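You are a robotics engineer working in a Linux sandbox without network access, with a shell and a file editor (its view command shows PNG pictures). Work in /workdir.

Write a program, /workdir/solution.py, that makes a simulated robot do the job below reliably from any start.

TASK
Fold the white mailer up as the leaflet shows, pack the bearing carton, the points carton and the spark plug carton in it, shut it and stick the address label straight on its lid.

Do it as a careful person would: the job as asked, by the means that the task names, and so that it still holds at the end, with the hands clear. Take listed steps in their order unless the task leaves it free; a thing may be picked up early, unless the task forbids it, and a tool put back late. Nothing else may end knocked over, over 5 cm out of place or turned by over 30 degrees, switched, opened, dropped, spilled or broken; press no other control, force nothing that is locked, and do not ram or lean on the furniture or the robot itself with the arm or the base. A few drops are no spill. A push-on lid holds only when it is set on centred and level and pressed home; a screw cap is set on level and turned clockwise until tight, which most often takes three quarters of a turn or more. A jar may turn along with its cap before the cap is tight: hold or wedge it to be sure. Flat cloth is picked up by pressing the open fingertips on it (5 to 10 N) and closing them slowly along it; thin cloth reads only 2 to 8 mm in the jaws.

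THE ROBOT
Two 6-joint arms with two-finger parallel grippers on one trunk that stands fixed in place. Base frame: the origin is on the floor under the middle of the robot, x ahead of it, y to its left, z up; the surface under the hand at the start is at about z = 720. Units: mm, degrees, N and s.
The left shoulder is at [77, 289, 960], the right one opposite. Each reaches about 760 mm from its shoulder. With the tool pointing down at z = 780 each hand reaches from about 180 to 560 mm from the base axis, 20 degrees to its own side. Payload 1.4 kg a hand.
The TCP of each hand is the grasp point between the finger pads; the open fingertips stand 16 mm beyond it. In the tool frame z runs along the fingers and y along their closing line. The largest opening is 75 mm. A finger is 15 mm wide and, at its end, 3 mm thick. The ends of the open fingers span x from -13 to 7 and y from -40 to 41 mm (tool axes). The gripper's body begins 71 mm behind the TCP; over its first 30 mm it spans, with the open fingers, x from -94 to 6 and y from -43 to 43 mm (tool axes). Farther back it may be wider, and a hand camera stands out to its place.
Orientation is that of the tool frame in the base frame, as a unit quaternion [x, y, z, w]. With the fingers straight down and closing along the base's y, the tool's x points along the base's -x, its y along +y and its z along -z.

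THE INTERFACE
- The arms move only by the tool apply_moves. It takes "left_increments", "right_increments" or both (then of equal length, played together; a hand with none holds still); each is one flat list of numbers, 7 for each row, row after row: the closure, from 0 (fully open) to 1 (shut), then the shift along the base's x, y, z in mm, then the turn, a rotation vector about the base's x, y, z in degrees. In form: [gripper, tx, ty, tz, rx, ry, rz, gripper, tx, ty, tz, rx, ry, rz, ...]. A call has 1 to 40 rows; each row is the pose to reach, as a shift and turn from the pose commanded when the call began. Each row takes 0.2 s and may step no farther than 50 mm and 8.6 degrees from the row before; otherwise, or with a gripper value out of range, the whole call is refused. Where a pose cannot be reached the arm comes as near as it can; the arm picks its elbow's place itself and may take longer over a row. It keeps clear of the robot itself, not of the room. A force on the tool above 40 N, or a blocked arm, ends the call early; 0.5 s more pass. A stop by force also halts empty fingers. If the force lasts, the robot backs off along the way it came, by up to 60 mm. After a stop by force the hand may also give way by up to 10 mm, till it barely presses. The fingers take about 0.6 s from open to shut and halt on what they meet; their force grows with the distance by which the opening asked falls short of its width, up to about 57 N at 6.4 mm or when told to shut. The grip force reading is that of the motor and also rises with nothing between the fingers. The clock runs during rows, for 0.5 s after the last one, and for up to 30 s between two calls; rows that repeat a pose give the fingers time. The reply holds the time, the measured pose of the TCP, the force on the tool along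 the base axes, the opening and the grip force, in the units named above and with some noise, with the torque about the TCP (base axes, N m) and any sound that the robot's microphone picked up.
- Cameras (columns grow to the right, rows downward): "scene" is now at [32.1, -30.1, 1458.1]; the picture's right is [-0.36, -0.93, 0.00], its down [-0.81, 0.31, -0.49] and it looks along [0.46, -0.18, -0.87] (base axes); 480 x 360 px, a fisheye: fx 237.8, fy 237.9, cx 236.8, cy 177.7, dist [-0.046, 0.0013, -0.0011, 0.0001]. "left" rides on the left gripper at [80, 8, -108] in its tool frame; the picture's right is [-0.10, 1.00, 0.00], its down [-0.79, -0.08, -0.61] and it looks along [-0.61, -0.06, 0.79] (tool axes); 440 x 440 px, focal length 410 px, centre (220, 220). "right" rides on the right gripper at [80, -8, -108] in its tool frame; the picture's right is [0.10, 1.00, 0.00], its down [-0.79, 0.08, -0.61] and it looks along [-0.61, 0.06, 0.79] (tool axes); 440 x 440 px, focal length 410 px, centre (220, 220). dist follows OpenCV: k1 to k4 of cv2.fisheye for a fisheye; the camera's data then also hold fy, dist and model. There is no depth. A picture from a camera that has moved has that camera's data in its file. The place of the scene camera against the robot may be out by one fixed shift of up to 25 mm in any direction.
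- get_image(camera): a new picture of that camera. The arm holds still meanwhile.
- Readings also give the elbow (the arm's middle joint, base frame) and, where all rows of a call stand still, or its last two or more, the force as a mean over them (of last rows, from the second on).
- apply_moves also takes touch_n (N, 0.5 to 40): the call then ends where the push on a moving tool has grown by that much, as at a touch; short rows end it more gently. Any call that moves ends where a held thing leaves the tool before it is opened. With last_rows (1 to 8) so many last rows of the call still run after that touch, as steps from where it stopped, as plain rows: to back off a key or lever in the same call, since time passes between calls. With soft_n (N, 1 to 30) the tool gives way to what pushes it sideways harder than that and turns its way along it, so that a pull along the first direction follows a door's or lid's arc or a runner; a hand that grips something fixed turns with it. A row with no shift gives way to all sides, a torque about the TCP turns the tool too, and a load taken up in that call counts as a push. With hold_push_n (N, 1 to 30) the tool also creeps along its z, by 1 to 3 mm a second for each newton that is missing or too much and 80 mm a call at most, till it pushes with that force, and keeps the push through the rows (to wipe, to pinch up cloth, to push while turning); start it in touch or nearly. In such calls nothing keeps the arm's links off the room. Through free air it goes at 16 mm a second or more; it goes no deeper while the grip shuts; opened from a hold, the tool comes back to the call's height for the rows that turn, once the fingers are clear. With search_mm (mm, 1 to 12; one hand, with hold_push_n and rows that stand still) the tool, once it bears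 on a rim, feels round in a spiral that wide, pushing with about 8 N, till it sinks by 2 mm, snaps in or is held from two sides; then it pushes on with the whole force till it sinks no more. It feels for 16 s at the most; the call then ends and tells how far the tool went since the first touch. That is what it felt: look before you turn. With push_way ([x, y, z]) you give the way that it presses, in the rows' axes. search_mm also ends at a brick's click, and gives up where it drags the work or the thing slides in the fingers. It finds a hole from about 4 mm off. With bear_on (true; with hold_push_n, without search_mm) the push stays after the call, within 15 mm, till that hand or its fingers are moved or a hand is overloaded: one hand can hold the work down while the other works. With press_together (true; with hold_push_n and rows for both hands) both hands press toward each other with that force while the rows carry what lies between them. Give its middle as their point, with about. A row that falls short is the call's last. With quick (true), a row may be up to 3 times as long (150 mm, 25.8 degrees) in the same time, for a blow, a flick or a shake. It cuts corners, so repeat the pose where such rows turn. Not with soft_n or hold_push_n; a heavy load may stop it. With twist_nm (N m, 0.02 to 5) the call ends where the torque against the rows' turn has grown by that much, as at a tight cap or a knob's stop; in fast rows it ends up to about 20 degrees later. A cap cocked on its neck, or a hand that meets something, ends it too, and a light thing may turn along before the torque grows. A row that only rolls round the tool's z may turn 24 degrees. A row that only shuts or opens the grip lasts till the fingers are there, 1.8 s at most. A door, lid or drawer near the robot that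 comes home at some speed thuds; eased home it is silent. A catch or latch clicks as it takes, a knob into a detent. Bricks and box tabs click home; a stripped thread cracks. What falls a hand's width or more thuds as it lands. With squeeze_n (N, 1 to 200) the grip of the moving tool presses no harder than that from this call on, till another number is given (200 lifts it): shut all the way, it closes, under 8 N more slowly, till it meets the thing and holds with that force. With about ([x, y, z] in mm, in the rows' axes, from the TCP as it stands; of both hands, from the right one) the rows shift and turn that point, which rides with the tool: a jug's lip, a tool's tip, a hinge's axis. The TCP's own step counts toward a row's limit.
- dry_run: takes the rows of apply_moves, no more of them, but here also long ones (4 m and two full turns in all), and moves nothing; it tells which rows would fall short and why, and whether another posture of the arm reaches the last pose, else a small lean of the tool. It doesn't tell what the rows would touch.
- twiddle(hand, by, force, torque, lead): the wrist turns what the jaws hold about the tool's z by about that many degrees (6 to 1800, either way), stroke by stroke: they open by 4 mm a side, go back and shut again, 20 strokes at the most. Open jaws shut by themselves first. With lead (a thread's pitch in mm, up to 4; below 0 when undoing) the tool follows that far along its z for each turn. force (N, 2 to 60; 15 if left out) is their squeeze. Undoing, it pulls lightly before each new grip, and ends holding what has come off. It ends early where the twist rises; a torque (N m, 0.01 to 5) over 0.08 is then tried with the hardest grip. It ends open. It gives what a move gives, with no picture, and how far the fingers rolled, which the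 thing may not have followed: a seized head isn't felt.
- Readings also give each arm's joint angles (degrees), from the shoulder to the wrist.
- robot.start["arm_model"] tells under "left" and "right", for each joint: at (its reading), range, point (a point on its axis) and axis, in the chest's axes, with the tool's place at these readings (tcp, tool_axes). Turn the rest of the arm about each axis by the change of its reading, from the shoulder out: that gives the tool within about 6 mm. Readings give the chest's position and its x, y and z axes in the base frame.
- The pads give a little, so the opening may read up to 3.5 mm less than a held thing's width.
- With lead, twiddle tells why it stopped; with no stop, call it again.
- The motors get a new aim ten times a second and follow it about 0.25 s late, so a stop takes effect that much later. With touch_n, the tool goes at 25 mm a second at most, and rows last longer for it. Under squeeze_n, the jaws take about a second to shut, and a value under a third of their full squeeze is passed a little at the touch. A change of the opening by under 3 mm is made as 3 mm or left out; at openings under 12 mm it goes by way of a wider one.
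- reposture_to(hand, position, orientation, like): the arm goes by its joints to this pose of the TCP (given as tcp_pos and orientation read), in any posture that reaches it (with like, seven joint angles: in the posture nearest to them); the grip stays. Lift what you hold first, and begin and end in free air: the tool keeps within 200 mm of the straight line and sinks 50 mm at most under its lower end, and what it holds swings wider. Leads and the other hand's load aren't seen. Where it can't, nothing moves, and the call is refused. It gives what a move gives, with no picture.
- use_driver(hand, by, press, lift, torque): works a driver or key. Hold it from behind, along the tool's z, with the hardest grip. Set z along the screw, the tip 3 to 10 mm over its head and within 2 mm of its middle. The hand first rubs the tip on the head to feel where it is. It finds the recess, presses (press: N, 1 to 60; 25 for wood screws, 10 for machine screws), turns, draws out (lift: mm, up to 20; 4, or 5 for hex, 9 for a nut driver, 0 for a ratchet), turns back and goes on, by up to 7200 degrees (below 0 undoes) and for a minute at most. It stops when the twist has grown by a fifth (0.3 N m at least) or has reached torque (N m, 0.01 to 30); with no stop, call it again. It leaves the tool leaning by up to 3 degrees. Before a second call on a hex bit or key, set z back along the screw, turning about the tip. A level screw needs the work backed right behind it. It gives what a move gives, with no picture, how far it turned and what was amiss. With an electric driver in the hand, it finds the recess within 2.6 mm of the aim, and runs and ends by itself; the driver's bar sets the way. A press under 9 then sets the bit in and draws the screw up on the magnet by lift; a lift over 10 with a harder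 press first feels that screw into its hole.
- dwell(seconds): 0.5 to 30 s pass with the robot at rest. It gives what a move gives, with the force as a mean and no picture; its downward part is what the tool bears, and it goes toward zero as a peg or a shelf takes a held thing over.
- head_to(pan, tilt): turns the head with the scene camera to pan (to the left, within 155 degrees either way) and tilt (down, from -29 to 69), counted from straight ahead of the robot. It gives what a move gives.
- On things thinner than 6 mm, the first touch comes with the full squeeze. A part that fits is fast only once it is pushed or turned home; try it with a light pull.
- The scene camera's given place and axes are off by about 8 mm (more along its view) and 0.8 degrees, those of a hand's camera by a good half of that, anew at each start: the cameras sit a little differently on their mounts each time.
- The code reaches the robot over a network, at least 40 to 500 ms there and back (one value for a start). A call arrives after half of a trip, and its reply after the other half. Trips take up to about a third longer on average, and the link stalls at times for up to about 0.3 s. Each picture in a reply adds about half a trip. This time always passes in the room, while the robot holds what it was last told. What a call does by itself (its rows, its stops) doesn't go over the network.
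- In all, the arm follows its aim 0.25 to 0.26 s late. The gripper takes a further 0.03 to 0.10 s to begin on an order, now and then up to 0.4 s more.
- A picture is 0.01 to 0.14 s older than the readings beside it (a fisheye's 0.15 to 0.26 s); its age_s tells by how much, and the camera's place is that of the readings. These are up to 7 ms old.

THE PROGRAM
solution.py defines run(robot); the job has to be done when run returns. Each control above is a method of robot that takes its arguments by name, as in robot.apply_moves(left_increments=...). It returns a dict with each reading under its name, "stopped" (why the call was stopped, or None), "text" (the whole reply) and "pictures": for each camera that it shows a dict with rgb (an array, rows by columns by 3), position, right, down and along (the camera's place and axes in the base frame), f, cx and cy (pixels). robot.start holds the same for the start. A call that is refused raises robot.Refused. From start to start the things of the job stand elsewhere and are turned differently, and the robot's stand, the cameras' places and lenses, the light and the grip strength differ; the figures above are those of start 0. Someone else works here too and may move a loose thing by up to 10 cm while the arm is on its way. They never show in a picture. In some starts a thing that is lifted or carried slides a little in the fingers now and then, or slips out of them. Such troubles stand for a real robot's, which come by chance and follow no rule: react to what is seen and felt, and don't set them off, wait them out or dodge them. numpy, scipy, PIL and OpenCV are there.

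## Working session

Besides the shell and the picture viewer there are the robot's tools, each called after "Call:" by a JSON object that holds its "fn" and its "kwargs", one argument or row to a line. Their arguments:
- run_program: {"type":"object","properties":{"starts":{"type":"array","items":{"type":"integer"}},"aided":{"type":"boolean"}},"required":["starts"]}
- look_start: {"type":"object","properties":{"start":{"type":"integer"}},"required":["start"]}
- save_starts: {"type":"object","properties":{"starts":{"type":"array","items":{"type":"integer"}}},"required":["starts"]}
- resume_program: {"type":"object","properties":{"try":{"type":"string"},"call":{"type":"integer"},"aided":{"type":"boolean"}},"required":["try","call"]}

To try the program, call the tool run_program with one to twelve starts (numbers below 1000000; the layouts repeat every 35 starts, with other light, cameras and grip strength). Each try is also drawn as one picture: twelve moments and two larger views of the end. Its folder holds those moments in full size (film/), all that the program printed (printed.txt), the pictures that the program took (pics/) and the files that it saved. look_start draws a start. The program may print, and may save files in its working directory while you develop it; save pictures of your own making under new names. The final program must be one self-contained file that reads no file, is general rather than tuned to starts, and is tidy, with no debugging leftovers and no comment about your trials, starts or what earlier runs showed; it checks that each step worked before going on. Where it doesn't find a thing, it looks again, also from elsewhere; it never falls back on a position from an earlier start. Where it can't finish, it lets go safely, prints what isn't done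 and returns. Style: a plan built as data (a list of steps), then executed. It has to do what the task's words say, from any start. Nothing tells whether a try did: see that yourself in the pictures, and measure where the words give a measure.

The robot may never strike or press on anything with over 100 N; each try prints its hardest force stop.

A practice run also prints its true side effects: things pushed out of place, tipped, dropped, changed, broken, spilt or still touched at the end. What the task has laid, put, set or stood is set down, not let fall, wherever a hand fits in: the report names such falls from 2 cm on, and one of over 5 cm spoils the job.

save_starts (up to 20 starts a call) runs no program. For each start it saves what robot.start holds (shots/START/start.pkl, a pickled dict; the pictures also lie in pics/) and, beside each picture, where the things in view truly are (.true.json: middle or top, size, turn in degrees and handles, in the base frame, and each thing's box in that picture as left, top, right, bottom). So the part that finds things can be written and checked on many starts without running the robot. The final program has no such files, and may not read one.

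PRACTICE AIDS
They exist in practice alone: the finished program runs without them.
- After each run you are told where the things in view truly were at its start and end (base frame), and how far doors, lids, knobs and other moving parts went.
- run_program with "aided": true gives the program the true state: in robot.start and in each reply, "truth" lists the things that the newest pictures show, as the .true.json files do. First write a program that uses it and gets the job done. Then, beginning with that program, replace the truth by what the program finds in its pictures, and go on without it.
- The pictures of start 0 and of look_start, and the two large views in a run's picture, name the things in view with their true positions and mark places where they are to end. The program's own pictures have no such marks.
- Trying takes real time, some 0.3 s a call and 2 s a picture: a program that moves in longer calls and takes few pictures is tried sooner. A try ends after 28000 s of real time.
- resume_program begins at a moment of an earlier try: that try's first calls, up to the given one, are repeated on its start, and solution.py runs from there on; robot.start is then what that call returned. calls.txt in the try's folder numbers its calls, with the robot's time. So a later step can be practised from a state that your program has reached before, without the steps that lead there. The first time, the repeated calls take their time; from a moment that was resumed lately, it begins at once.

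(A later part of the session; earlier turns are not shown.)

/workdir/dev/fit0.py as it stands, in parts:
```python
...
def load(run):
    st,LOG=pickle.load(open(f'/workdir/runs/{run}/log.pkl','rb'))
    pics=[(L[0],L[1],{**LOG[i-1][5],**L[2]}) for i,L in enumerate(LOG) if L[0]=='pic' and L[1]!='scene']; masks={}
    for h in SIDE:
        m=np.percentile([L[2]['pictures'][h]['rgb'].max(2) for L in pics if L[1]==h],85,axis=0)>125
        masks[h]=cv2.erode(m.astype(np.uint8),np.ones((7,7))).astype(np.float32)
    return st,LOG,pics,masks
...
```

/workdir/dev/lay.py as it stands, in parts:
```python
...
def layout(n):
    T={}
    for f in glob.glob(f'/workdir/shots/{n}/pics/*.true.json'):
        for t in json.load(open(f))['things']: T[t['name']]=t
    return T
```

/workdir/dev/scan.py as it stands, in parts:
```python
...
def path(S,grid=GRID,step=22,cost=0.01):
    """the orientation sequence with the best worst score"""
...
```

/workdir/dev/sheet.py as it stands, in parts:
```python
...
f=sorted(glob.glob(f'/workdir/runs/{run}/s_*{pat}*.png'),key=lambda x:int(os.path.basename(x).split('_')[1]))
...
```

```bash
cd /workdir && cat dev/devlib.py dev/shape.py dev/mock.py dev/pack0.py dev/label0.py dev/x.py dev/lay.py dev/region.py dev/why.py dev/sheet.py
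```

```text
import pickle, os, sys, copyreg
np.set_printoptions(precision=1,suppress=True,linewidth=200)
class Spy:
    """dev wrapper: counts calls, keeps the newest truth"""
    def __init__(s,robot,n=0): s.r=robot; s.n=n; s.start=robot.start; s.Refused=robot.Refused; s.truth={t['name']:t for t in robot.start.get('truth',[])}; s.last=robot.start
    def __getattr__(s,k):
        def f(**a):
            r=getattr(s.r,k)(**a); s.n+=1; s.last=r
            s.truth={t['name']:t for t in r.get('truth',[])}
            for key in r:
                if 'sound' in key or 'hear' in key or 'short' in key or 'reach' in key: print('   [%d] %s: %s'%(s.n,key,r[key]))
            for line in r.get('text','').splitlines():
                if re.search('click|thud|heard|crack',line): print('   [%d] TEXT'%s.n,line[:200])
            if r.get('stopped'): print('   [%d] STOP'%s.n,r['stopped'])
            return r
        return f
def _arm(name,d):
    a=Arm.__new__(Arm); a.__dict__.update(d); return a
class P(pickle.Pickler):
    def persistent_id(s,o):
        if isinstance(o,Spy): return 'spy'
        if isinstance(o,type) and globals().get(o.__name__) is o: return 'cls:'+o.__name__
    def reducer_override(s,o):
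        if globals().get(type(o).__name__) is type(o) and not isinstance(o,(type,Spy)): return copyreg._reconstructor,(type(o),object,None),o.__dict__
        return NotImplemented
def save(job,name):
    spy=job.rig.robot; job.assume=None
    with open(f'ck_{name}.pkl','wb') as f: P(f).dump((job,spy.n))
    print('CHECKPOINT',name,'call',spy.n)
def restore(robot,run,name):
    spy=Spy(robot)
    class U(pickle.Unpickler):
        def persistent_load(s,pid): return spy if pid=='spy' else globals()[pid[4:]]
    job,spy.n=U(open(f'/workdir/runs/{run}/ck_{name}.pkl','rb')).load()
    for a in job.arms: a.push=np.r_[a.push,np.zeros(6-len(a.push))]; a.extra=getattr(a,'extra',np.zeros(3))
    JOBS[:]=[job]
    return job
JOBS=[]
AB={'left':'L','right':'R','front':'f','back':'b','outer':'out','inner':'in','wall':'W','ear':'E','lid':'lid','wing':'wing','top':'top','tuck':'tuck','flap':''}
def angles(job):
    T=job.rig.robot.truth; s=' '.join(''.join(AB[w] for w in n.split()[2:])+'=%d'%round(t['now']) for n,t in sorted(T.items()) if 'now' in t)
    m=T.get('white mailer')
    return s+(' | %s yaw %.0f tilt %s'%([int(v) for v in m['centre']],m['yaw'],m['tilt']) if m else '')
def where(job,arm): return '%s %s F%s w%.0f'%(arm.name[0],apply(inv(job.frame),arm.tip[:3,3]),rotate(inv(job.frame),arm.force),arm.opening)
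def show(job,label,*cams):
    job.rig.wait()
    for c in cams:
        r=job.rig.call('get_image',camera=c); cv2.imwrite('s_%03d_%s_%s.png'%(job.rig.robot.n,label.replace(' ','_'),c),r['pictures'][c]['rgb'][...,::-1])
    print(f'[{job.rig.robot.n}]',label,*[where(job,a) for a in job.arms if a.tip[2,3]<915 or abs(a.tip[1,3])<400],'|',angles(job))
def brief(job,label,arm,cam,*keys):
    job.rig.wait()
    for c in cam.split():
        r=job.rig.call('get_image',camera=c); cv2.imwrite('s_%03d_%s_%s.png'%(job.rig.robot.n,label.replace(' ','_'),c),r['pictures'][c]['rgb'][...,::-1])
    print(f'[{job.rig.robot.n}]',label,where(job,arm),'g%.0f'%arm.grip_force,*[w for w in angles(job).split() if w.split('=')[0] in keys],angles(job).partition('|')[2].replace(', ',',').replace('yaw ','').replace(' tilt 0','') if keys else '')
_wait=Rig.wait
def _logged(s,seconds=0.5):
    _wait(s,seconds)
    if isinstance(s.robot,Spy):
        with open('log.txt','a') as f:
            for a in s.arms: print(a.side,*a.aim,*a.q,*a.force,*s.robot.last[a.name+'_wrist_torque'],file=f)
Rig.wait=_logged
import re
def dry(job,arm,tips):
    origin=chain(arm.side,arm.aim)[0]; flat=[]
    for T in tips:
        T=T@inv(TIP); flat+=[1-arm.width/OPEN,*(T[:3,3]-origin[:3,3]),*rotvec(T@inv(origin))]
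    return job.rig.robot.dry_run(**{arm.name+'_increments':[float(v) for v in flat]})
def finger(T,toward,width):
    return T@shift(0,-np.sign(T[:3,1]@toward)*(width/2+2),0)
def seen_tip(job,arm):
    v=job.look(arm); f,info,share=match_blank(v,job.frame,6)
    return inv(f)@arm.tip_at(arm.q),share
def now(job,name): return job.rig.robot.truth.get('white mailer '+name,{}).get('now',np.nan)
def quick_carry(job,arm,src,dst,width,z=6):
    rig=job.rig; best=None
    for k in (0,90,180,270):
        for lean in (0,15,30,40):
            G=rz(k)@tool((0,0,z+5*sin(lean)),(sin(lean),0,-cos(lean)),(-1,0,0)); room=min(arm.solve(P@shift(z=h)@G)[1] for P in (src,dst) for h in (0,80))-lean/3
            if best is None or room>best[0]: best=room,G
    G=best[1]; rig.swing({arm:src@shift(z=90)@G}); rig.move({arm:[Way(src@shift(z=30)@G,width=75)]}); rig.settle(arm); rig.move({arm:[src@G]},60)
    rig.send({arm:[(arm.aim,0)]},squeeze_n=8); rig.move({arm:[src@shift(z=60)@G,dst@shift(z=60)@G,dst@shift(z=10)@G]}); rig.move({arm:[dst@G]},30); rig.send({arm:[(arm.aim,75)]},squeeze_n=200); rig.move({arm:[dst@shift(z=90)@G]})
def true_frame(job):
    t=job.rig.robot.truth.get('white mailer')
    if t and not globals().get('MOCK'): job.frame=on_table(t['centre'][0],t['centre'][1],t['yaw'])
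    return job.frame
def ori(az,el,roll): return rz(az)@ry(90+el)@rz(180+roll)
_rmove=Rig.move
def _lmove(s,paths,speed=120.0,**o):
    _rmove(s,paths,speed,**o)
    if isinstance(s.robot,Spy) and not globals().get('MOCK'):
        with open('moves.txt','a') as f:
            B=JOBS[0].frame if JOBS and JOBS[0].frame is not None else np.eye(4)
            print(s.robot.n,*['%s want%s miss%s push%s w%.0f g%.0f'%(a.name[0],apply(inv(B),a.wanted[:3,3]).round(),rotate(inv(B),(a.tip-a.wanted)[:3,3]).round(),rotate(inv(B),a.push[:3]),a.opening,a.grip_force) for a in paths],file=f)
Rig.move=_lmove
from scipy.spatial import ConvexHull, cKDTree
def _hullpts(v,step=4):
    v=np.array(v,float); h=ConvexHull(v); out=[]
    for a,b,c in v[h.simplices]:
        n=int(max(np.linalg.norm(a-b),np.linalg.norm(a-c),np.linalg.norm(b-c))/step)+1
        i,j=np.meshgrid(np.arange(n+1),np.arange(n+1)); m=i+j<=n
        out.append(a+np.outer(i[m]/n,b-a)+np.outer(j[m]/n,c-a))
    p=np.vstack(out); _,k=np.unique((p/(step*0.7)).round(),axis=0,return_index=True); return np.vstack([p[k],v])
def _box(x,y,z): return [(a,b,c) for a in x for b in y for c in z]
def _cyl(c,r,z): return [(c[0]+r*cos(a),c[1]+r*sin(a),h) for a in range(0,360,30) for h in z]
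FINGER=[_hullpts([(-4,0,16.5),(6,0,16.5),(-4,1.5,16.5),(6,1.5,16.5),(6,0,0),(6,6,0),(-13,0,0),(-10,6,0)],2),
        _hullpts([(6,0,0),(6,6,0),(-13,0,0),(-10,6,0),(-30,0,-10),(-50,0,-32),(6,13,-20),(-35,13,-20),(6,0,-57),(6,30,-45),(6,30,-57),(-70,0,-45),(-60,28,-45),(-90,0,-53),(-90,0,-57),(-90,28,-57)])]
FINGER=np.vstack(FINGER)
PLATE=_hullpts(_box((-95,6),(-50,50),(-57,-85)),6); MOTOR=_hullpts(_cyl((-44,0),29,(-85,-195)),7)
def hand_points(side,width):
    cam=_hullpts(_box((76,100),(8*side-14,8*side+14),(-104,-132)),6); stalk=_hullpts(_box((-15,80),(-6,6),(-118,-128)),6)
    f=FINGER+[0,width/2,0]
    return dict(f1=f,f2=f*[1,-1,1],plate=PLATE,motor=MOTOR,cam=cam,stalk=stalk)
_HP={}
def hand_cloud(side,width):
    k=(side,round(width))
    if k not in _HP:
        d=hand_points(side,k[1]); _HP[k]=np.vstack(list(d.values())),np.concatenate([[n]*len(p) for n,p in d.items()])
    return _HP[k]
def hand_gap(Ta,wa,Tb,wb):
    a,na=hand_cloud(1,wa); b,nb=hand_cloud(-1,wb)
    d,i=cKDTree(apply(Ta,a)).query(apply(Tb,b)); j=d.argmin(); return d[j],na[i[j]],nb[j]
def _panelpts(name,step=3):
    o=np.array(PANELS[name][3]); lo,hi=o.min(0),o.max(0)
    g=np.array([(x,y) for x in np.arange(lo[0],hi[0],step) for y in np.arange(lo[1],hi[1],step) if cv2.pointPolygonTest(o.astype(np.float32),(float(x),float(y)),False)>=0])
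    g=np.vstack([g,edge_points(o,2)[0][:,:2]]); return np.c_[g,np.full(len(g),CARD/2)]
_PP={}; TOUCH=set()
_BLOCK=_hullpts(_box((-32,32),(-30,30),(25,95)),9); _LINK=_hullpts(_box((-100,-20),(-34,34),(-30,45)),10)
def wrist_cloud(side,q):
    """the wrist's motor block and the end of the forearm, in the base frame"""
    _,P,A=chain(side,q); z=A[4]*side; x=unit(P[4]-P[3]); T=shift(*P[4]); T[:3,:3]=np.c_[x,np.cross(z,x),z]
    u=unit(P[2]-P[3]); ring=np.array([30*(cos(a)*A[3]+sin(a)*np.cross(A[3],u)) for a in range(0,360,30)])
    return np.vstack([apply(T,_BLOCK),apply(T,_LINK),(P[3]+np.arange(0,200,12)[:,None,None]*u+ring).reshape(-1,3)])
def clearances(side,tip,width,ang,B,skip=(),near=12):
    """hand (tip pose in the base frame) against panels, table, deck"""
    if not _PP: _PP.update({n:_panelpts(n) for n in PANELS})
    p,names=hand_cloud(side,width); p=apply(tip@inv(TIP),p); wc=wrist_cloud(side,joints_for(side,tip@inv(TIP))[0]); p=np.vstack([p,wc]); names=np.r_[names,['wrist']*len(wc)]; tree=cKDTree(apply(inv(B),p)); out=[]
    for n in PANELS:
        if n in skip: continue
        d,i=tree.query(apply(folded(n,ang),_PP[n]),distance_upper_bound=near+2); j=d.argmin()
        if d[j]<near:
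            along=-apply(inv(tip),p[i[j]])[2]
            if not(along<20 and (abs(folded(n,ang)[2,2])>0.999 or n in TOUCH)): out.append('%s:%s@%.0f=%.0f'%(n,names[i[j]],along,d[j]-1.4))
    body=p[apply(inv(tip),p)[:,2]<-30]
    if body[:,2].min()<TABLE+near: out.append('table=%.0f'%(body[:,2].min()-TABLE))
    q,room=joints_for(side,tip@inv(TIP)); P=chain(side,q)[1]
    if room<10: out.append('ROOM=%.0f q=%s'%(room,q.round()))
    if (P[4][0]<205 and P[4][2]<975) or ((p[:,0]<165)&(p[:,2]>800)&(p[:,2]<920)).any(): out.append('DECK')
    return out
"""offline run of solution.py with an ideal robot: reach, hand-hand gaps, panel clearances"""
import sys,os,numpy as np
sys.path.insert(0,'/workdir'); os.makedirs('/tmp/mock',exist_ok=True); os.chdir('/tmp/mock')
G={'__name__':'sol'}; exec(compile(open('/workdir/solution.py').read(),'solution.py','exec'),G); globals().update({k:v for k,v in G.items() if not k.startswith('__')})
G['MOCK']=True
class R:
    start={}; Refused=Exception
JOB=[None]; _restore=restore
def rs(*a): 
    JOB[0]=_restore(*a)
    if os.environ.get('B'): JOB[0].frame=on_table(*map(float,os.environ['B'].split(',')))
    return JOB[0]
G['restore']=rs
def call(s,control,**a):
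    for arm in s.arms: arm.q=arm.goal.copy(); arm.opening=arm.width
    return {'stopped':None}
Rig.call=call; Rig.wait=lambda s,seconds=0:None; Rig.settle=lambda s,*a,**k:None
G['brief']=lambda job,label,*a:print('--',label); G['show']=lambda job,label,*a:print('--',label); G['save']=lambda *a:None; G['angles']=lambda job:''; G['now']=lambda *a:0.0
def links(side,q):
    P=chain(side,q)[1]; w=apply(chain(side,q)[0],[-44,0,-166.3])
    return np.vstack([np.linspace(P[2],P[3],16),np.linspace(P[3],P[4],5)])
def cloud(side,q,w,fingers):
    p,n=hand_cloud(side,w); keep=np.ones(len(p),bool) if fingers else ~np.isin(n,('f1','f2'))
    return apply(chain(side,q)[0],p[keep]),n[keep]
def hgap(qa,wa,qb,wb,fingers):
    a,na=cloud(1,qa,wa,fingers); b,nb=cloud(-1,qb,wb,fingers); la,lb=links(1,qa),links(-1,qb); ta,tb=cKDTree(a),cKDTree(b)
    d,i=ta.query(b,distance_upper_bound=120); j=d.argmin(); out=[(d[j],na[min(i[j],len(a)-1)]+'/'+nb[j])]
    d,i=ta.query(lb); out.append((d.min()-35,na[i[d.argmin()]]+'/link')); d,i=tb.query(la); out.append((d.min()-35,'link/'+nb[i[d.argmin()]]))
    out.append((cKDTree(la).query(lb)[0].min()-70,'link/link'))
    return min(out)
TR=[]; G['MOCKTR']=TR; _send=Rig.send; _move=Rig.move; N=[0]
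def move(s,paths,speed=120.0,**o):
    trace={arm:[] for arm in s.arms}; give=Arm.give; before={arm:(arm.goal,arm.aim,arm.width) for arm in s.arms}; sent={}
    def g(arm,q,f): trace[arm].append(q); return give(arm,q,f)
    Arm.give=g; Rig.send=lambda s,aims,**o:sent.update(aims)
    try: _move(s,paths,speed,**o)
    finally: Arm.give=give; Rig.send=_send
    n=max(map(len,sent.values())); N[0]+=1; job=JOB[0]; notes={}; gc=gw=(999,'')
    for k in sorted(set(range(0,n,max(1,n//10)))|{n-1}):
        st=[(trace[a][k],*sent[a][k]) if a in sent else before[a] for a in s.arms]
        TR.append([(inv(job.frame)@a.tip_at(x[0]),x[2],np.r_[rotate(inv(job.frame),a.push[:3]),rotate(inv(job.frame),a.push[3:])],a in sent and (k==n-1 or as_way(paths[a][-1]).joints is None)) for a,x in zip(s.arms,st)]+[N[0]])
        true=[x[0]+a.bent(x[0],a.errors) for a,x in zip(s.arms,st)]
        gc=min(gc,hgap(st[0][1],st[0][2],st[1][1],st[1][2],False)); gw=min(gw,hgap(true[0],st[0][2],true[1],st[1][2],True))
        for a,x in zip(s.arms,st):
            room=min((x[1]-JOINT_RANGE[:,0]).min(),(JOINT_RANGE[:,1]-x[1]).min(),joints_for(a.side,chain(a.side,x[1])[0])[1])
            if room<6: notes[a.name[0]+' AIMROOM']=min(notes.get(a.name[0]+' AIMROOM',(99,)),(room,str(x[1].round())))
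            dq=np.abs(x[1]-x[0]).max(); dp=gap(chain(a.side,x[1])[0],chain(a.side,x[0])[0])[0]
            if dq>11 or dp>140: notes[a.name[0]+' LOAD']=min(notes.get(a.name[0]+' LOAD',(99,)),(-dq,'%.0fmm'%dp))
            ang=getattr(job,'assume',None)
            if ang is not None:
                for c in clearances(a.side,a.tip_at(x[0]),x[2],ang((k+1)/n) if callable(ang) else ang,job.frame,near=8):
                    key,_,v=c.partition('='); key,_,at=key.partition('@'); key=a.name[0]+' '+key
                    notes[key]=min(notes.get(key,(99,)),(float(v.split()[0]) if v else 0,at))
    for a in sent: a.aim,a.width=sent[a][-1]
    call(s,'')
    t=' '.join(['cmd %.0f %s'%gc]*int(gc[0]<CMD)+['true %.0f %s'%gw]*int(gw[0]<20)+['[%s%s %.0f]'%(k,'@'+v[1] if v[1] else '',v[0]) for k,v in notes.items()])
    if BAD: t+=' UNREACHABLE %s'%BAD; BAD.clear()
    if t: print('  m%d line %d:'%(N[0],[f.lineno for f in __import__('traceback').extract_stack() if f.filename=='solution.py' and f.name not in ('move','follow','swing','draw_back','<lambda>')][-1]),t)
_solve=Arm.solve; BAD={}
def solve(arm,tip):
    q,room=_solve(arm,tip)
    if room<1.5 and sys._getframe(1).f_code.co_name=='move':
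        BAD[arm.name]=(round(room),q.round().tolist()); room=2
    return q,room
Arm.solve=solve
Rig.follow=lambda s,paths,most=6,speed=80,**o:move(s,paths,speed,**o)
Rig.move=move; CMD=float(sys.argv[1]) if len(sys.argv)>1 else 45
L0=G['run'].__code__.co_firstlineno-1
G['run'](R())
import pickle; pickle.dump((TR,G.get('PH'),JOB[0].left.__dict__,JOB[0].right.__dict__),open('/tmp/trace.pkl','wb'))
def keep(job,name): A=job.assume; save(job,name); job.assume=A
def pack1(job,arm,name,size,across,slot,G,slide):
    rig=job.rig; t=rig.robot.truth.get(name) if name in rig.robot.truth and not globals().get('MOCK') else {'centre':SRC[name][:2],'yaw':SRC[name][2]}
    src=on_table(*t['centre'][:2],t['yaw'])
    dst=job.frame@slot
    turns=(0,90,180,270) if size[0]==size[1] else (0,180)
    src=max((src@rz(k) for k in turns),key=lambda P:min(arm.solve(P@shift(z=h)@G)[1] for h in (0,80)))
    rig.swing({arm:Way(src@shift(z=90)@G,min(75,across+30))}); rig.move({arm:[src@shift(z=30)@G]}); rig.settle(arm); rig.move({arm:[src@G]},60)
    rig.grip(arm,0,8); rig.wait(2); f0=arm.force.copy()
    rig.move({arm:[src@shift(z=85)@G]}); brief(job,'lifted',arm,'')
    side=shift(*rotate(job.frame,(-70*arm.side,-35,0))); rig.swing({arm:shift(*rotate(job.frame,(-190*arm.side,-50,0)))@dst@shift(z=85)@G}); rig.move({arm:[side@dst@shift(z=78)@G,dst@shift(z=72)@G]}); rig.settle(arm)
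    rig.move({arm:[dst@shift(z=6)@G]},60); rig.settle(arm); rig.move({arm:[shift(*rotate(job.frame,(slide,0,0)))@dst@shift(z=1)@G]},30); dst=shift(*rotate(job.frame,(slide,0,0)))@dst
    rig.move({arm:[dst@shift(z=-2)@G]},30); brief(job,'down',arm,arm.name)
    rig.grip(arm,across+7); rig.move({arm:[dst@shift(z=72)@G,side@dst@shift(z=85)@G]},80); rig.swing({arm:job.frame@shift(-220*arm.side,-40,170)@heading(90-70*arm.side,60,180)})
    show(job,'packed','scene'); t=rig.robot.truth.get(name)
    if t and not globals().get('MOCK'): true_frame(job); print(name,apply(inv(job.frame),t['centre']),t['yaw']-yaw_of(job.frame))
SRC={'bearing carton':(395,443,40),'spark plug carton':(565,334,-166),'points carton':(448,-269,-75)}
def run(robot):
    job=restore(robot,'058_start18','sides')
    rig,L,R=job.rig,job.left,job.right; show(job,'start','scene'); true_frame(job)
    job.assume=dict(TRAY)
    pack1(job,L,'bearing carton',(52,52,18),52,shift(-24,0,CARD)@rz(90),shift(0,0,8)@heading(0,58,180),0)
    pack1(job,R,'points carton',(60,40,20),40,shift(32,0,CARD)@rz(90),shift(0,0,9)@heading(0,58,180),-30)
    pack1(job,L,'spark plug carton',(88,24,24),24,shift(43,0,CARD)@rz(90),shift(0,0,12)@heading(0,58,180),0)
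    keep(job,'packed')
    TOUCH.update([a+b for a in ('left ','right ') for b in ('outer','inner','top','front ear')])
    away=shift(-220,-40,170)@heading(20,60,180)
    release=hold_side(job,R)
    turn_flap(job,L,'left wing',-205,33,160,(0,0)); flatten_flap(job,L,'left wing',-190,35,-1,4.5,(0,0),0); job.swing(L,away); release(); job.swing(R,away); show(job,'wing','scene'); true_frame(job)
    release=hold_side(job,L)
    turn_flap(job,R,'left wing',-205,33,160,(0,0)); flatten_flap(job,R,'left wing',-190,35,-1,4.5,(0,0),0); keep(job,'wings')
    turn_flap(job,R,'tuck',65,-14,280,(15,-28)); job.swing(R,away); release(); job.swing(L,away); show(job,'flaps','scene'); true_frame(job); keep(job,'flaps')
def lab(job,s,*cams):
    show(job,s,*cams); t=job.rig.robot.truth.get('address label'); print('    ',t and (apply(inv(job.frame),t['centre']),t['yaw']-yaw_of(job.frame),t['tilt'],t['foot_top_z']))
def run(robot):
    job=restore(robot,'068_start18','label')
    rig,L,R=job.rig,job.left,job.right; job.frame=on_table(460,34,-87)
    job.assume={**TRAY,'lid':90,'tuck':90,'left wing':103,'right wing':103}; TOUCH.add('lid')
    F=job.frame@shift(17,45,61.5)@rz(90)
    slant=5; free=62
    G=lambda dip:ry(dip)@tool((0,0,0),(cos(slant),sin(slant),0),(0,-1,0))
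    P=lambda a,h=0:F@shift(-free*cos(a),0,free*sin(a)+h)@G(28)
    job.swing(L,shift(-120,35,85)@heading(-12,45,180))
    rig.move({R:[P(38,60),P(38,8)]}); rig.settle(R); lab(job,'above','left','right')
    for a in (38,30,20,10,5):
        rig.move({R:[P(a)]},30); rig.settle(R); lab(job,'a%d'%a,'left')
    press=lambda x,y,h=0:shift(x,y,61.5+h)@heading(-15,58,180)
    job.move(L,Way(press(17,22,20),0),press(17,22,6)); rig.settle(L); job.move(L,press(17,22),Way(push=(0,0,-7)),speed=30); lab(job,'pressed','left','right')
    rig.grip(R,6); lab(job,'open','left','right')
    rig.move({R:[shift(*rotate(job.frame,(0,-15,5)))@P(5)]},20); lab(job,'out1','left','right')
    rig.move({R:[shift(*rotate(job.frame,(0,-35,15)))@P(5)]},20); lab(job,'out2','left','right')
    job.move(L,SLACK,press(17,22,25),shift(-120,35,85)@heading(-12,45,180)); lab(job,'off','left','right')
    save(job,'stuck')
def run(robot):
    job=restore(robot,'046_start18','clear')
    rig,L,R=job.rig,job.left,job.right; job.park(L,R); show(job,'start','scene'); true_frame(job); job.assume={}
    def one(pt,force,w,dyaw,dx=0,k=0):
        P=lambda B,h=0:B@shift(*pt,CARD+h)@rz(k)@heading(90,90,180)
        B=job.frame; C=B@shift(dx)@shift(*pt)@rz(dyaw)@shift(-pt[0],-pt[1])
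        rig.swing({L:Way(P(B,50),w)}); rig.move({L:[P(B,6)]}); rig.settle(L); rig.move({L:[P(B),Way(push=(0,0,-force))]},40)
        rig.move({L:[P(C)]},50); brief(job,'drag',L,'')
        rig.move({L:[SLACK,P(C,60)]}); job.park(L); show(job,'one','scene'); print('   wanted',C[:2,3],yaw_of(C)); true_frame(job)
    one((0,0),8,75,-20); one((0,0),8,75,0,-30); one((-168,0),8,75,15)
    def two(force,dyaw,dx=0):
        P=lambda B,a,h=0:shift(*apply(B,(-134*a.side,0,CARD+h)))@heading(-20*a.side,70,180)
        B=job.frame; at=lambda s:B@shift(dx*s)@rz(dyaw*s)
        rig.swing({a:Way(P(B,a,50),0) for a in job.arms}); rig.move({a:[P(B,a,6)] for a in job.arms}); rig.settle(L,R); rig.move({a:[P(B,a),Way(push=(0,0,-force))] for a in job.arms},40)
        rig.follow({a:[Way(P(at(s),a),push=(0,0,-force),loose=UP) for s in np.linspace(.25,1,4)] for a in job.arms},speed=50); brief(job,'drag',L,''); brief(job,'drag',R,'')
        rig.move({a:[SLACK,P(at(1),a,60)] for a in job.arms}); job.park(L,R); show(job,'two','scene'); print('   wanted',at(1)[:2,3],yaw_of(at(1))); true_frame(job)
    two(6,25); two(3,-25,10)
import json,glob,numpy as np
def layout(n):
    T={}
    for f in glob.glob(f'/workdir/shots/{n}/pics/*.true.json'):
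        for t in json.load(open(f))['things']: T[t['name']]=t
    return T
import sys,glob,pickle,json,numpy as np
for f in ['a_geom','b_arm','b_box','c_see']: exec(open(f'/workdir/src/{f}.py').read())
exec(open('/workdir/dev/shape.py').read())
TR,PH,dl,dr=pickle.load(open('/tmp/trace.pkl','rb'))
arms=[Arm.__new__(Arm) for _ in 'lr']
for a,d in zip(arms,(dl,dr)): a.__dict__.update(d); a.errors=ARM_MEAN.copy()
rows={}
for (n,i),(_,j) in zip(PH,PH[1:]):
    if n: rows.setdefault(n,[]).extend((arms[k],*r[k][:3]) for r in TR[i:j] for k in (0,1) if r[k][3])
def thin(R):
    out=[]
    for r in R:
        if not any(o[0] is r[0] and max(np.divide(gap(o[1],r[1]),(25,12)))<1 and np.abs(o[3]-r[3])[:3].max()<5 for o in out): out.append(r)
    return out
def room(r,B):
    a,T,w,push=r; q,rm=a.solve(B@T); aim=q+a.give(q,np.r_[rotate(B,push[:3]),rotate(B,push[3:])])
    rm=min(rm,(aim-JOINT_RANGE[:,0]).min(),(JOINT_RANGE[:,1]-aim).min())
    W=apply(B@T@inv(TIP),[[-44,0,-166.3],[95,0,-118]])
    if W[0,2]<975: rm=min(rm,(W[0,0]-200)/2+3)
    if 800<W[1,2]<920: rm=min(rm,(W[1,0]-165)/2+3)
    return rm
XS,YS,YAW=range(380,481,20),range(-60,261,40),range(-130,-49,10)
out={}
for n,R in rows.items():
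    if len(sys.argv)>1 and n not in sys.argv[1:]: continue
    pts=np.vstack([apply(T@inv(TIP),hand_cloud(a.side,w)[0][::5]) for a,T,w,_ in R[::2]]); pts=pts[pts[:,2]<88]
    R=thin(R); g=np.zeros((len(XS),len(YS),len(YAW)))
    for idx in np.ndindex(g.shape):
        B=on_table(XS[idx[0]],YS[idx[1]],YAW[idx[2]]); m=99
        for k,r in enumerate(R):
            v=room(r,B)
            if v<m:
                m=v
                if m<-3: R.insert(0,R.pop(k)); break
        g[idx]=m
    out[n]=g,pts[:,:2]
    print('==',n,len(R),'x',pts[:,0].min().round(),pts[:,0].max().round(),'y',pts[:,1].min().round(),pts[:,1].max().round())
    print('       '+' | '.join('yaw%-4d'%y for y in YAW))
    for j,y in enumerate(YS): print('y=%4d'%y,' | '.join(''.join('#' if v>6 else '+' if v>2.5 else '.' for v in g[:,j,k])+' ' for k in range(len(YAW))))
pickle.dump(out,open('/tmp/region.pkl','wb'))
import sys
src=open('/workdir/dev/region.py').read().split('XS,YS,YAW=')[0]; exec(src)
np.set_printoptions(precision=0,suppress=True,linewidth=200)
for spec in sys.argv[1:]:
    n,b=spec.split(':'); B=on_table(*map(float,b.split(','))); print('==',spec)
    for r in thin(rows[n]):
        v=room(r,B)
        if v<3:
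            a,T,w,push=r; q,rm=a.solve(B@T); z=T[:3,2]
            print('  ',a.name[0],'%.0f'%v,T[:3,3],'az %.0f dip %.0f'%(np.degrees(np.arctan2(z[1],z[0])),np.degrees(np.arcsin(-z[2]))),'q',q,'wristx %.0f'%apply(B@T@inv(TIP),[-44,0,-166.3])[0],'push',push[:3])
import cv2,glob,sys,os,numpy as np
# contact sheet of the s_*.png of the newest (or given) run: sheet.py [run] [pattern] [first] [last] [size]
run=sys.argv[1] if len(sys.argv)>1 and sys.argv[1]!='-' else os.path.basename(max(glob.glob('/workdir/runs/*'),key=os.path.getmtime))
pat=sys.argv[2] if len(sys.argv)>2 else ''
f=sorted(glob.glob(f'/workdir/runs/{run}/s_*{pat}*.png'),key=lambda x:int(os.path.basename(x).split('_')[1]))
if len(sys.argv)>4: f=f[int(sys.argv[3]):int(sys.argv[4])]
S=int(sys.argv[5]) if len(sys.argv)>5 else 330
ims=[]
for x in f:
    im=cv2.imread(x); im=im[70:270,140:340] if 'scene' in x else im[::-1,::-1]
    im=cv2.resize(im,(S,S),interpolation=cv2.INTER_CUBIC if 'scene' in x else cv2.INTER_AREA); cv2.putText(im,os.path.basename(x)[2:-4],(3,14),0,.5,(0,255,255),1); ims.append(im)
if os.path.exists('/workdir/v/a.png'): os.remove('/workdir/v/a.png')
if ims:
    n=min(len(ims),1700//S); ims+=[0*ims[0]]*(-len(ims)%n)
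    cv2.imwrite('/workdir/v/a.png',np.vstack([np.hstack(ims[i:i+n]) for i in range(0,len(ims),n)]))
print(run,len(f))
```

```bash
cd /workdir && cat dev/plans.py; python3 -c "
import json
d=json.load(open('shots/18/pics/000_scene.true.json'))
print(json.dumps(d)[:3000])"; ls runs | tail -5; ls runs/069_start18; ls shots/18/pics
```

```text
import sys,json,pickle,glob
exec(''.join(open(f).read() for f in sorted(glob.glob('/workdir/src/[abc]_*.py'))))
ims=[]
xs=np.arange(1000,49,-3.5); ys=np.arange(600,-601,-3.5)
px=lambda p:np.c_[(600-p[:,1])/3.5,(1000-p[:,0])/3.5].round().astype(np.int32)
for n in range(int(sys.argv[1]),int(sys.argv[2])):
    s=pickle.load(open(f'shots/{n}/start.pkl','rb')); v=View(s['pictures']['scene'])
    im=np.ascontiguousarray(v.plan(shift(z=TABLE),xs,ys).transpose(1,0,2)[...,::-1]).astype(np.uint8)
    T={}
    for c in ('scene','left','right'):
        for t in json.load(open(f'shots/{n}/pics/000_{c}.true.json'))['things']: T[t['name']]=t
    for k,t in T.items():
        if k=='white mailer': cv2.polylines(im,[px(apply(on_table(*t['centre'][:2],t['yaw']),np.c_[BLANK,np.zeros(len(BLANK))]))],True,(255,0,255),1)
        elif 'carton' in k or 'label' in k:
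            a,b=np.array(t['size'][:2])/2; cv2.polylines(im,[px(apply(on_table(*t['centre'][:2],t['yaw']),[(a,b,0),(-a,b,0),(-a,-b,0),(a,-b,0)]))],True,(0,255,255),1)
    cv2.polylines(im,[px(apply(on_table(420,0,-90),np.c_[BLANK,np.zeros(len(BLANK))]))],True,(255,255,0),1)
    cv2.putText(im,str(n),(3,18),0,.7,(0,255,255),2); ims.append(im)
ims+=[0*ims[0]]*(-len(ims)%5)
cv2.imwrite('v/a.png',np.vstack([np.hstack(ims[i:i+5]) for i in range(0,len(ims),5)]))
{"time_s": 0.0, "things": [{"name": "white mailer", "centre": [434.0, 31.0, 721.0], "size": [206.0, 123.0, 3.0], "yaw": -88.0, "tilt": 0, "foot_top_z": [720.0, 723.0], "box": [210, 128, 271, 164]}, {"name": "bearing carton", "centre": [612.0, 225.0, 729.0], "size": [52.0, 52.0, 18.0], "yaw": 66.0, "tilt": 0, "foot_top_z": [720.0, 738.0], "box": [187, 92, 206, 110]}, {"name": "white mailer inside", "top": [438.0, 31.0, 723.0], "size": [162.0, 96.0], "yaw": -88.0}, {"name": "points carton", "centre": [446.0, -271.0, 730.0], "size": [60.0, 40.0, 20.0], "yaw": -70.0, "tilt": 0, "foot_top_z": [720.0, 740.0], "box": [322, 147, 335, 160]}, {"name": "spark plug carton", "centre": [565.0, 334.0, 732.0], "size": [88.0, 24.0, 24.0], "yaw": -166.0, "tilt": 0, "foot_top_z": [720.0, 744.0], "box": [163, 98, 172, 120]}, {"name": "address label", "centre": [598.0, -321.0, 795.0], "size": [60.0, 90.0, 0.0], "yaw": -72.0, "tilt": 0, "foot_top_z": [794.0, 796.0], "box": [329, 100, 351, 123]}, {"name": "white mailer right front ear", "centre": [347.0, -100.0, 721.0], "handles": [[352.0, -121.0, 721.0]], "moves": "turns", "axis": [-1.0, -0.03, 0.0], "pivot": [344.0, -72.0, 721.0], "now": -0.0, "shut_open": [90.0, 0.0], "box": [269, 165, 287, 182]}, {"name": "white mailer front wall", "centre": [342.0, 28.0, 721.0], "moves": "turns", "axis":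 [-0.03, 1.0, 0.0], "pivot": [372.0, 29.0, 721.0], "now": 0.0, "shut_open": [90.0, 0.0], "box": [208, 159, 269, 182]}, {"name": "white mailer right outer wall", "centre": [438.0, -103.0, 721.0], "moves": "turns", "axis": [-1.0, -0.03, 0.0], "pivot": [437.0, -73.0, 721.0], "now": 0.0, "shut_open": [90.0, 0.0], "box": [270, 133, 289, 167]}, {"name": "white mailer right wall top", "centre": [439.0, -137.0, 721.0], "moves": "turns", "axis": [-1.0, -0.03, 0.0], "pivot": [439.0, -134.0, 721.0], "now": 0.0, "shut_open": [90.0, 0.0], "box": [288, 144, 291, 166]}, {"name": "white mailer right inner wall", "centre": [440.0, -171.0, 721.0], "handles": [[441.0, -193.0, 721.0]], "moves": "turns", "axis": [-1.0, -0.03, 0.0], "pivot": [439.0, -140.0, 721.0], "now": 0.0, "shut_open": [90.0, 0.0], "box": [290, 146, 307, 167]}, {"name": "white mailer left front ear", "centre": [339.0, 155.0, 721.0], "handles": [[343.0, 177.0, 721.0]], "moves": "turns", "axis": [1.0, 0.03, 0.0], "pivot": [338.0, 128.0, 721.0], "now": -0.0, "shut_open": [90.0, 0.0], "box": [192, 159, 210, 175]}, {"name": "white mailer right back ear", "centre": [529.0, -94.0, 721.0], "handles": [[525.0, -116.0, 721.0]], "moves": "turns", "axis": [-1.0, -0.03, 0.0], "pivot": [530.0, -66.0, 721.0], "now": 0.0, "shut_open": [90.0, 0.0]}, {"name": "white mailer left inner wall", "centre": [428.0, 232.0, 721.0], "handles": [[427.0, 254.0, 721.0]], "moves": "turns", "axis": [1.0, 0.03, 0.0], "pivot": [429.0, 202.0, 721.0], "now": 0.0, "shut_open": [90.0, 0.0], "box": [174, 127, 196, 158]}, {"name": "white mailer back wall", "centre": [526.0, 33.0, 721.0], "moves": "turns", "axis": [0.03, -1
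066_start18
067_start18
068_start18
069_start18
070_start18
calls.txt
ck_stuck.pkl
film
film.png
log.txt
moves.txt
pics
printed.txt
s_1095_above_left.png
s_1096_above_right.png
s_1107_a38_left.png
s_1117_a30_left.png
s_1125_a20_left.png
s_1135_a10_left.png
s_1146_a5_left.png
s_1158_pressed_left.png
s_1159_pressed_right.png
s_1162_open_left.png
s_1163_open_right.png
s_1166_out1_left.png
s_1167_out1_right.png
s_1170_out2_left.png
s_1171_out2_right.png
s_1174_off_left.png
s_1175_off_right.png
solution.py
000_left.json
000_left.png
000_left.true.json
000_right.json
000_right.png
000_right.true.json
000_scene.json
000_scene.png
000_scene.true.json
```

```bash
cd /workdir && python3 dev/plans.py 0 20 && cp v/a.png v/b.png && python3 dev/plans.py 20 35
```

```text
(no output)
```

View /workdir/v/b.png

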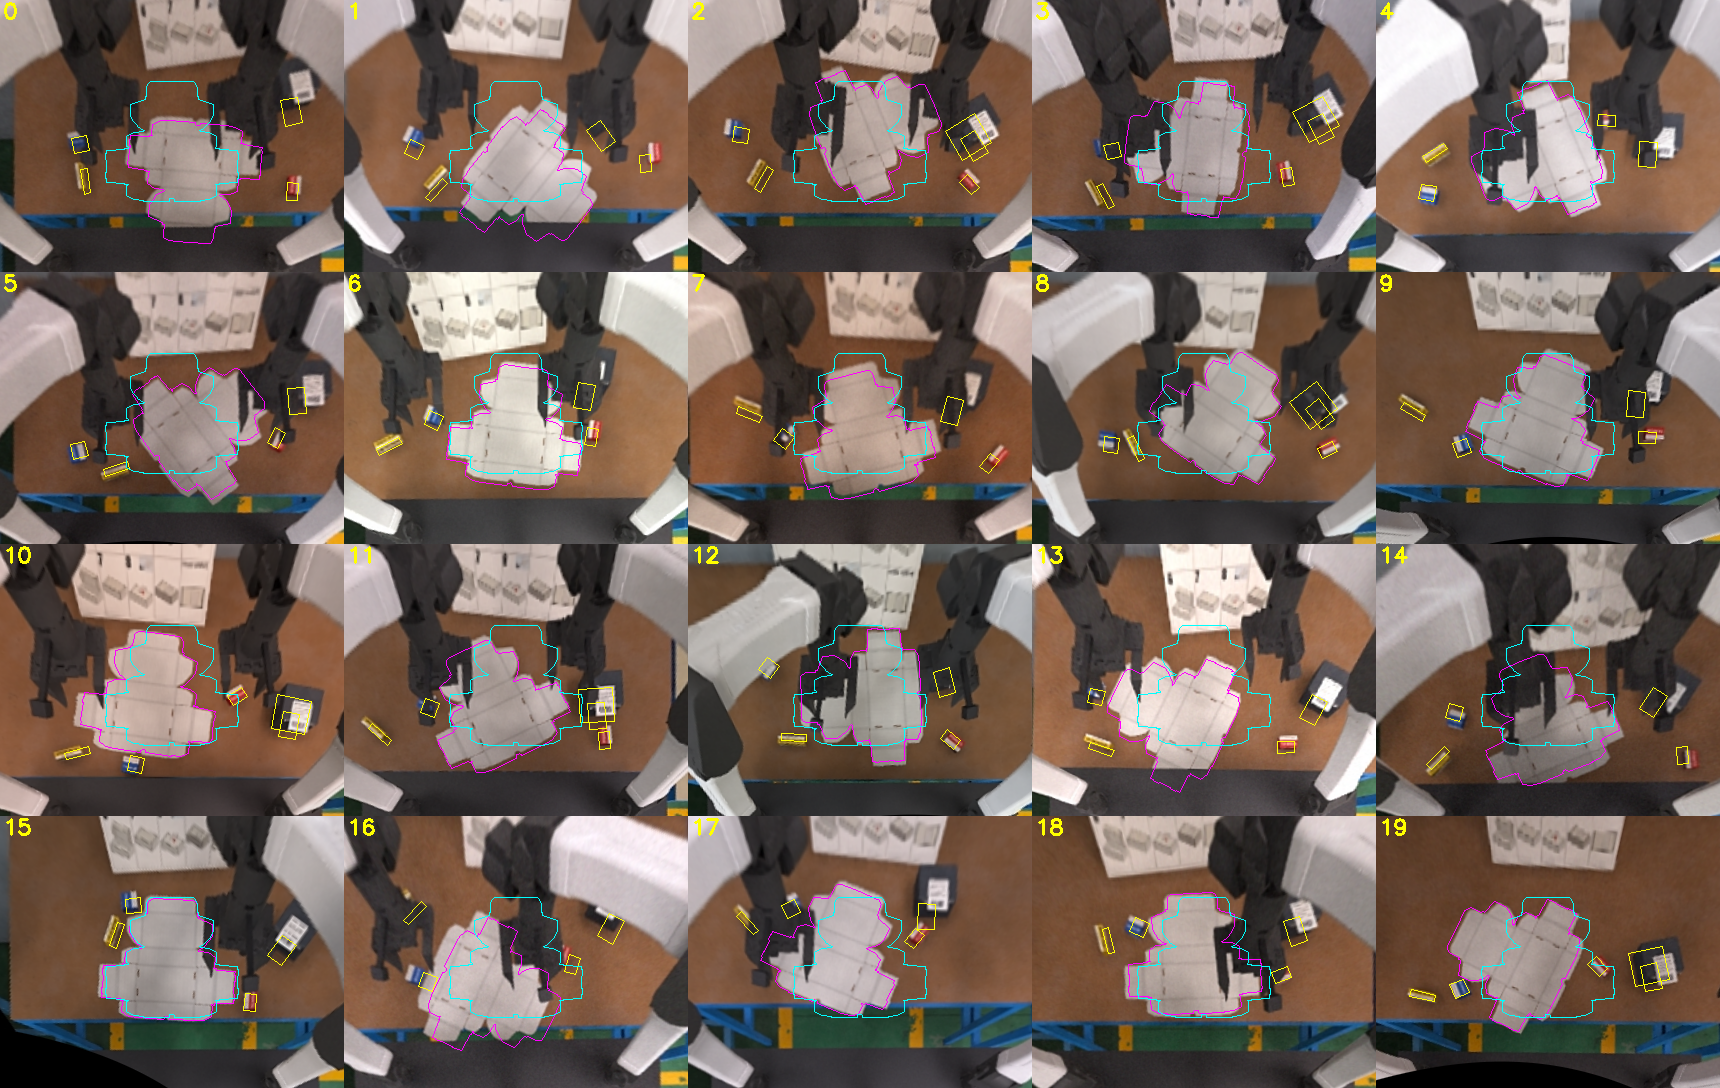

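View /workdir/v/a.png

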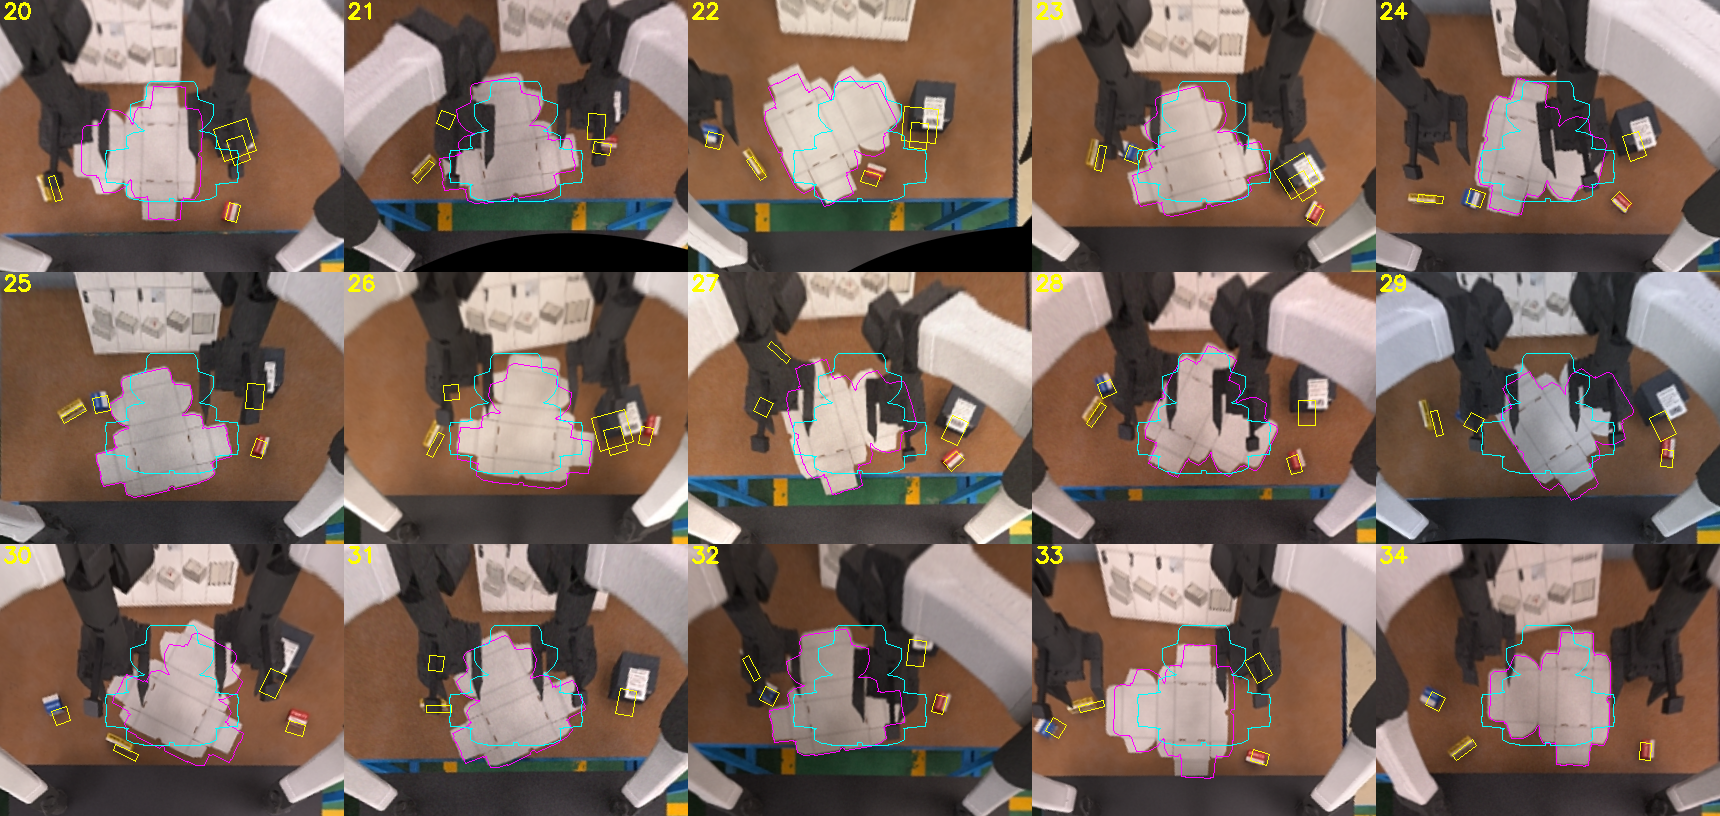

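```bash
cd /workdir && cat > /tmp/c.py <<'E'
import json,glob,cv2,numpy as np
out={}
for n in range(35):
    for c in ('left','right','scene'):
        for t in json.load(open(f'shots/{n}/pics/000_{c}.true.json'))['things']:
            if ('carton' in t['name'] or 'label' in t['name']) and 'box' in t:
                l,u,r,b=t['box']
                if min(l,u)>2 and r<437 and b<(400 if c!='scene' else 355):
                    im=cv2.imread(f'shots/{n}/pics/000_{c}.png'); s=int(max(r-l,b-u)*0.9)+3; x,y=(l+r)//2,(u+b)//2
                    p=cv2.resize(cv2.getRectSubPix(im,(2*s,2*s),(x,y)),(120,120),interpolation=cv2.INTER_CUBIC); cv2.putText(p,str(n),(1,11),0,.4,(0,255,255))
                    out.setdefault((t['name'],c=='scene'),[]).append(p)
rows=[]
for k in sorted(out):
    print(k,len(out[k])); r=out[k][:13]; r+=[0*r[0]]*(13-len(r)); rows.append(np.hstack(r))
cv2.imwrite('v/a.png',np.vstack(rows))
E
python3 /tmp/c.py; python3 dev/sheet.py 068_start18 >/dev/null; ls runs/068_start18 runs/067_start18; python3 -c "
import sys; sys.path.insert(0,'dev')
from lay import *
for n in range(35):
    T=layout(n); l=T.get('address label'); f=T.get('label feeder'); print(n,l and (l['centre'],l['yaw']),f and (f['centre'],f['size'],f['yaw']),[k for k in T if 'mailer' not in k and 'carton' not in k and 'label' not in k])
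"
```

```text
('address label', False) 7
('address label', True) 29
('bearing carton', False) 13
('bearing carton', True) 28
('label feeder', False) 3
('label feeder', True) 10
('points carton', False) 5
('points carton', True) 33
('spark plug carton', False) 8
('spark plug carton', True) 32
runs/067_start18:
calls.txt
film
film.png
log.txt
moves.txt
pics
printed.txt
s_1034_start_scene.png
s_1037_label0_right.png
s_1040_label1_right.png
s_1043_label2_right.png
s_1046_label3_right.png
solution.py

runs/068_start18:
calls.txt
ck_label.pkl
film
film.png
log.txt
moves.txt
pics
printed.txt
s_1034_start_scene.png
s_1055_before_left.png
s_1056_before_right.png
s_1059_pinched_left.png
s_1060_pinched_right.png
s_1063_peel0_left.png
s_1066_peel1_left.png
s_1069_peel2_left.png
s_1072_peel3_left.png
s_1075_peel4_left.png
s_1078_peel5_left.png
s_1081_free_left.png
s_1082_free_right.png
s_1083_free_scene.png
solution.py
0 ([611.0, -418.0, 795.0], -78.0) None []
1 ([526.0, -297.0, 795.0], -55.0) None []
2 ([490.0, -400.0, 795.0], -59.0) ([522.0, -380.0, 757.0], [120.0, 118.0, 75.0], -59.0) []
3 ([550.0, -410.0, 795.0], -61.0) ([584.0, -392.0, 757.0], [120.0, 118.0, 75.0], -61.0) []
4 ([461.0, -349.0, 795.0], -94.0) None []
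5 ([550.0, -438.0, 795.0], -87.0) None []
6 ([566.0, -240.0, 795.0], -102.0) None []
7 ([515.0, -323.0, 795.0], -105.0) None []
8 ([504.0, -406.0, 795.0], -52.0) ([534.0, -383.0, 757.0], [120.0, 118.0, 75.0], -52.0) []
9 ([539.0, -308.0, 795.0], -96.0) None []
10 ([367.0, -410.0, 795.0], -101.0) ([404.0, -417.0, 757.0], [120.0, 118.0, 75.0], -101.0) []
11 ([400.0, -284.0, 795.0], -87.0) ([438.0, -282.0, 757.0], [120.0, 118.0, 75.0], -87.0) []
12 ([517.0, -296.0, 795.0], -76.0) None []
13 ([421.0, -384.0, 795.0], -119.0) None []
14 ([447.0, -369.0, 795.0], -124.0) None []
15 ([531.0, -385.0, 795.0], -126.0) None []
16 ([607.0, -332.0, 795.0], -119.0) None []
17 ([649.0, -233.0, 795.0], -92.0) None []
18 ([598.0, -321.0, 795.0], -72.0) None []
19 ([437.0, -361.0, 795.0], -78.0) ([474.0, -353.0, 757.0], [120.0, 118.0, 75.0], -78.0) []
20 ([476.0, -234.0, 795.0], -72.0) ([512.0, -222.0, 757.0], [120.0, 118.0, 75.0], -72.0) []
21 ([558.0, -283.0, 795.0], -92.0) None []
22 ([526.0, -206.0, 795.0], -95.0) ([564.0, -209.0, 757.0], [120.0, 118.0, 75.0], -95.0) []
23 ([352.0, -346.0, 795.0], -59.0) ([385.0, -326.0, 757.0], [120.0, 118.0, 75.0], -59.0) []
24 ([490.0, -304.0, 795.0], -72.0) None []
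25 ([566.0, -291.0, 795.0], -93.0) None []
26 ([411.0, -348.0, 795.0], -74.0) ([448.0, -337.0, 757.0], [120.0, 118.0, 75.0], -74.0) []
27 ([447.0, -333.0, 795.0], -115.0) None []
28 ([508.0, -360.0, 795.0], -90.0) None []
29 ([462.0, -402.0, 795.0], -63.0) None []
30 ([513.0, -354.0, 795.0], -115.0) None []
31 ([446.0, -386.0, 795.0], -100.0) None []
32 ([620.0, -198.0, 795.0], -95.0) None []
33 ([568.0, -190.0, 795.0], -60.0) None []
34 None None []
```

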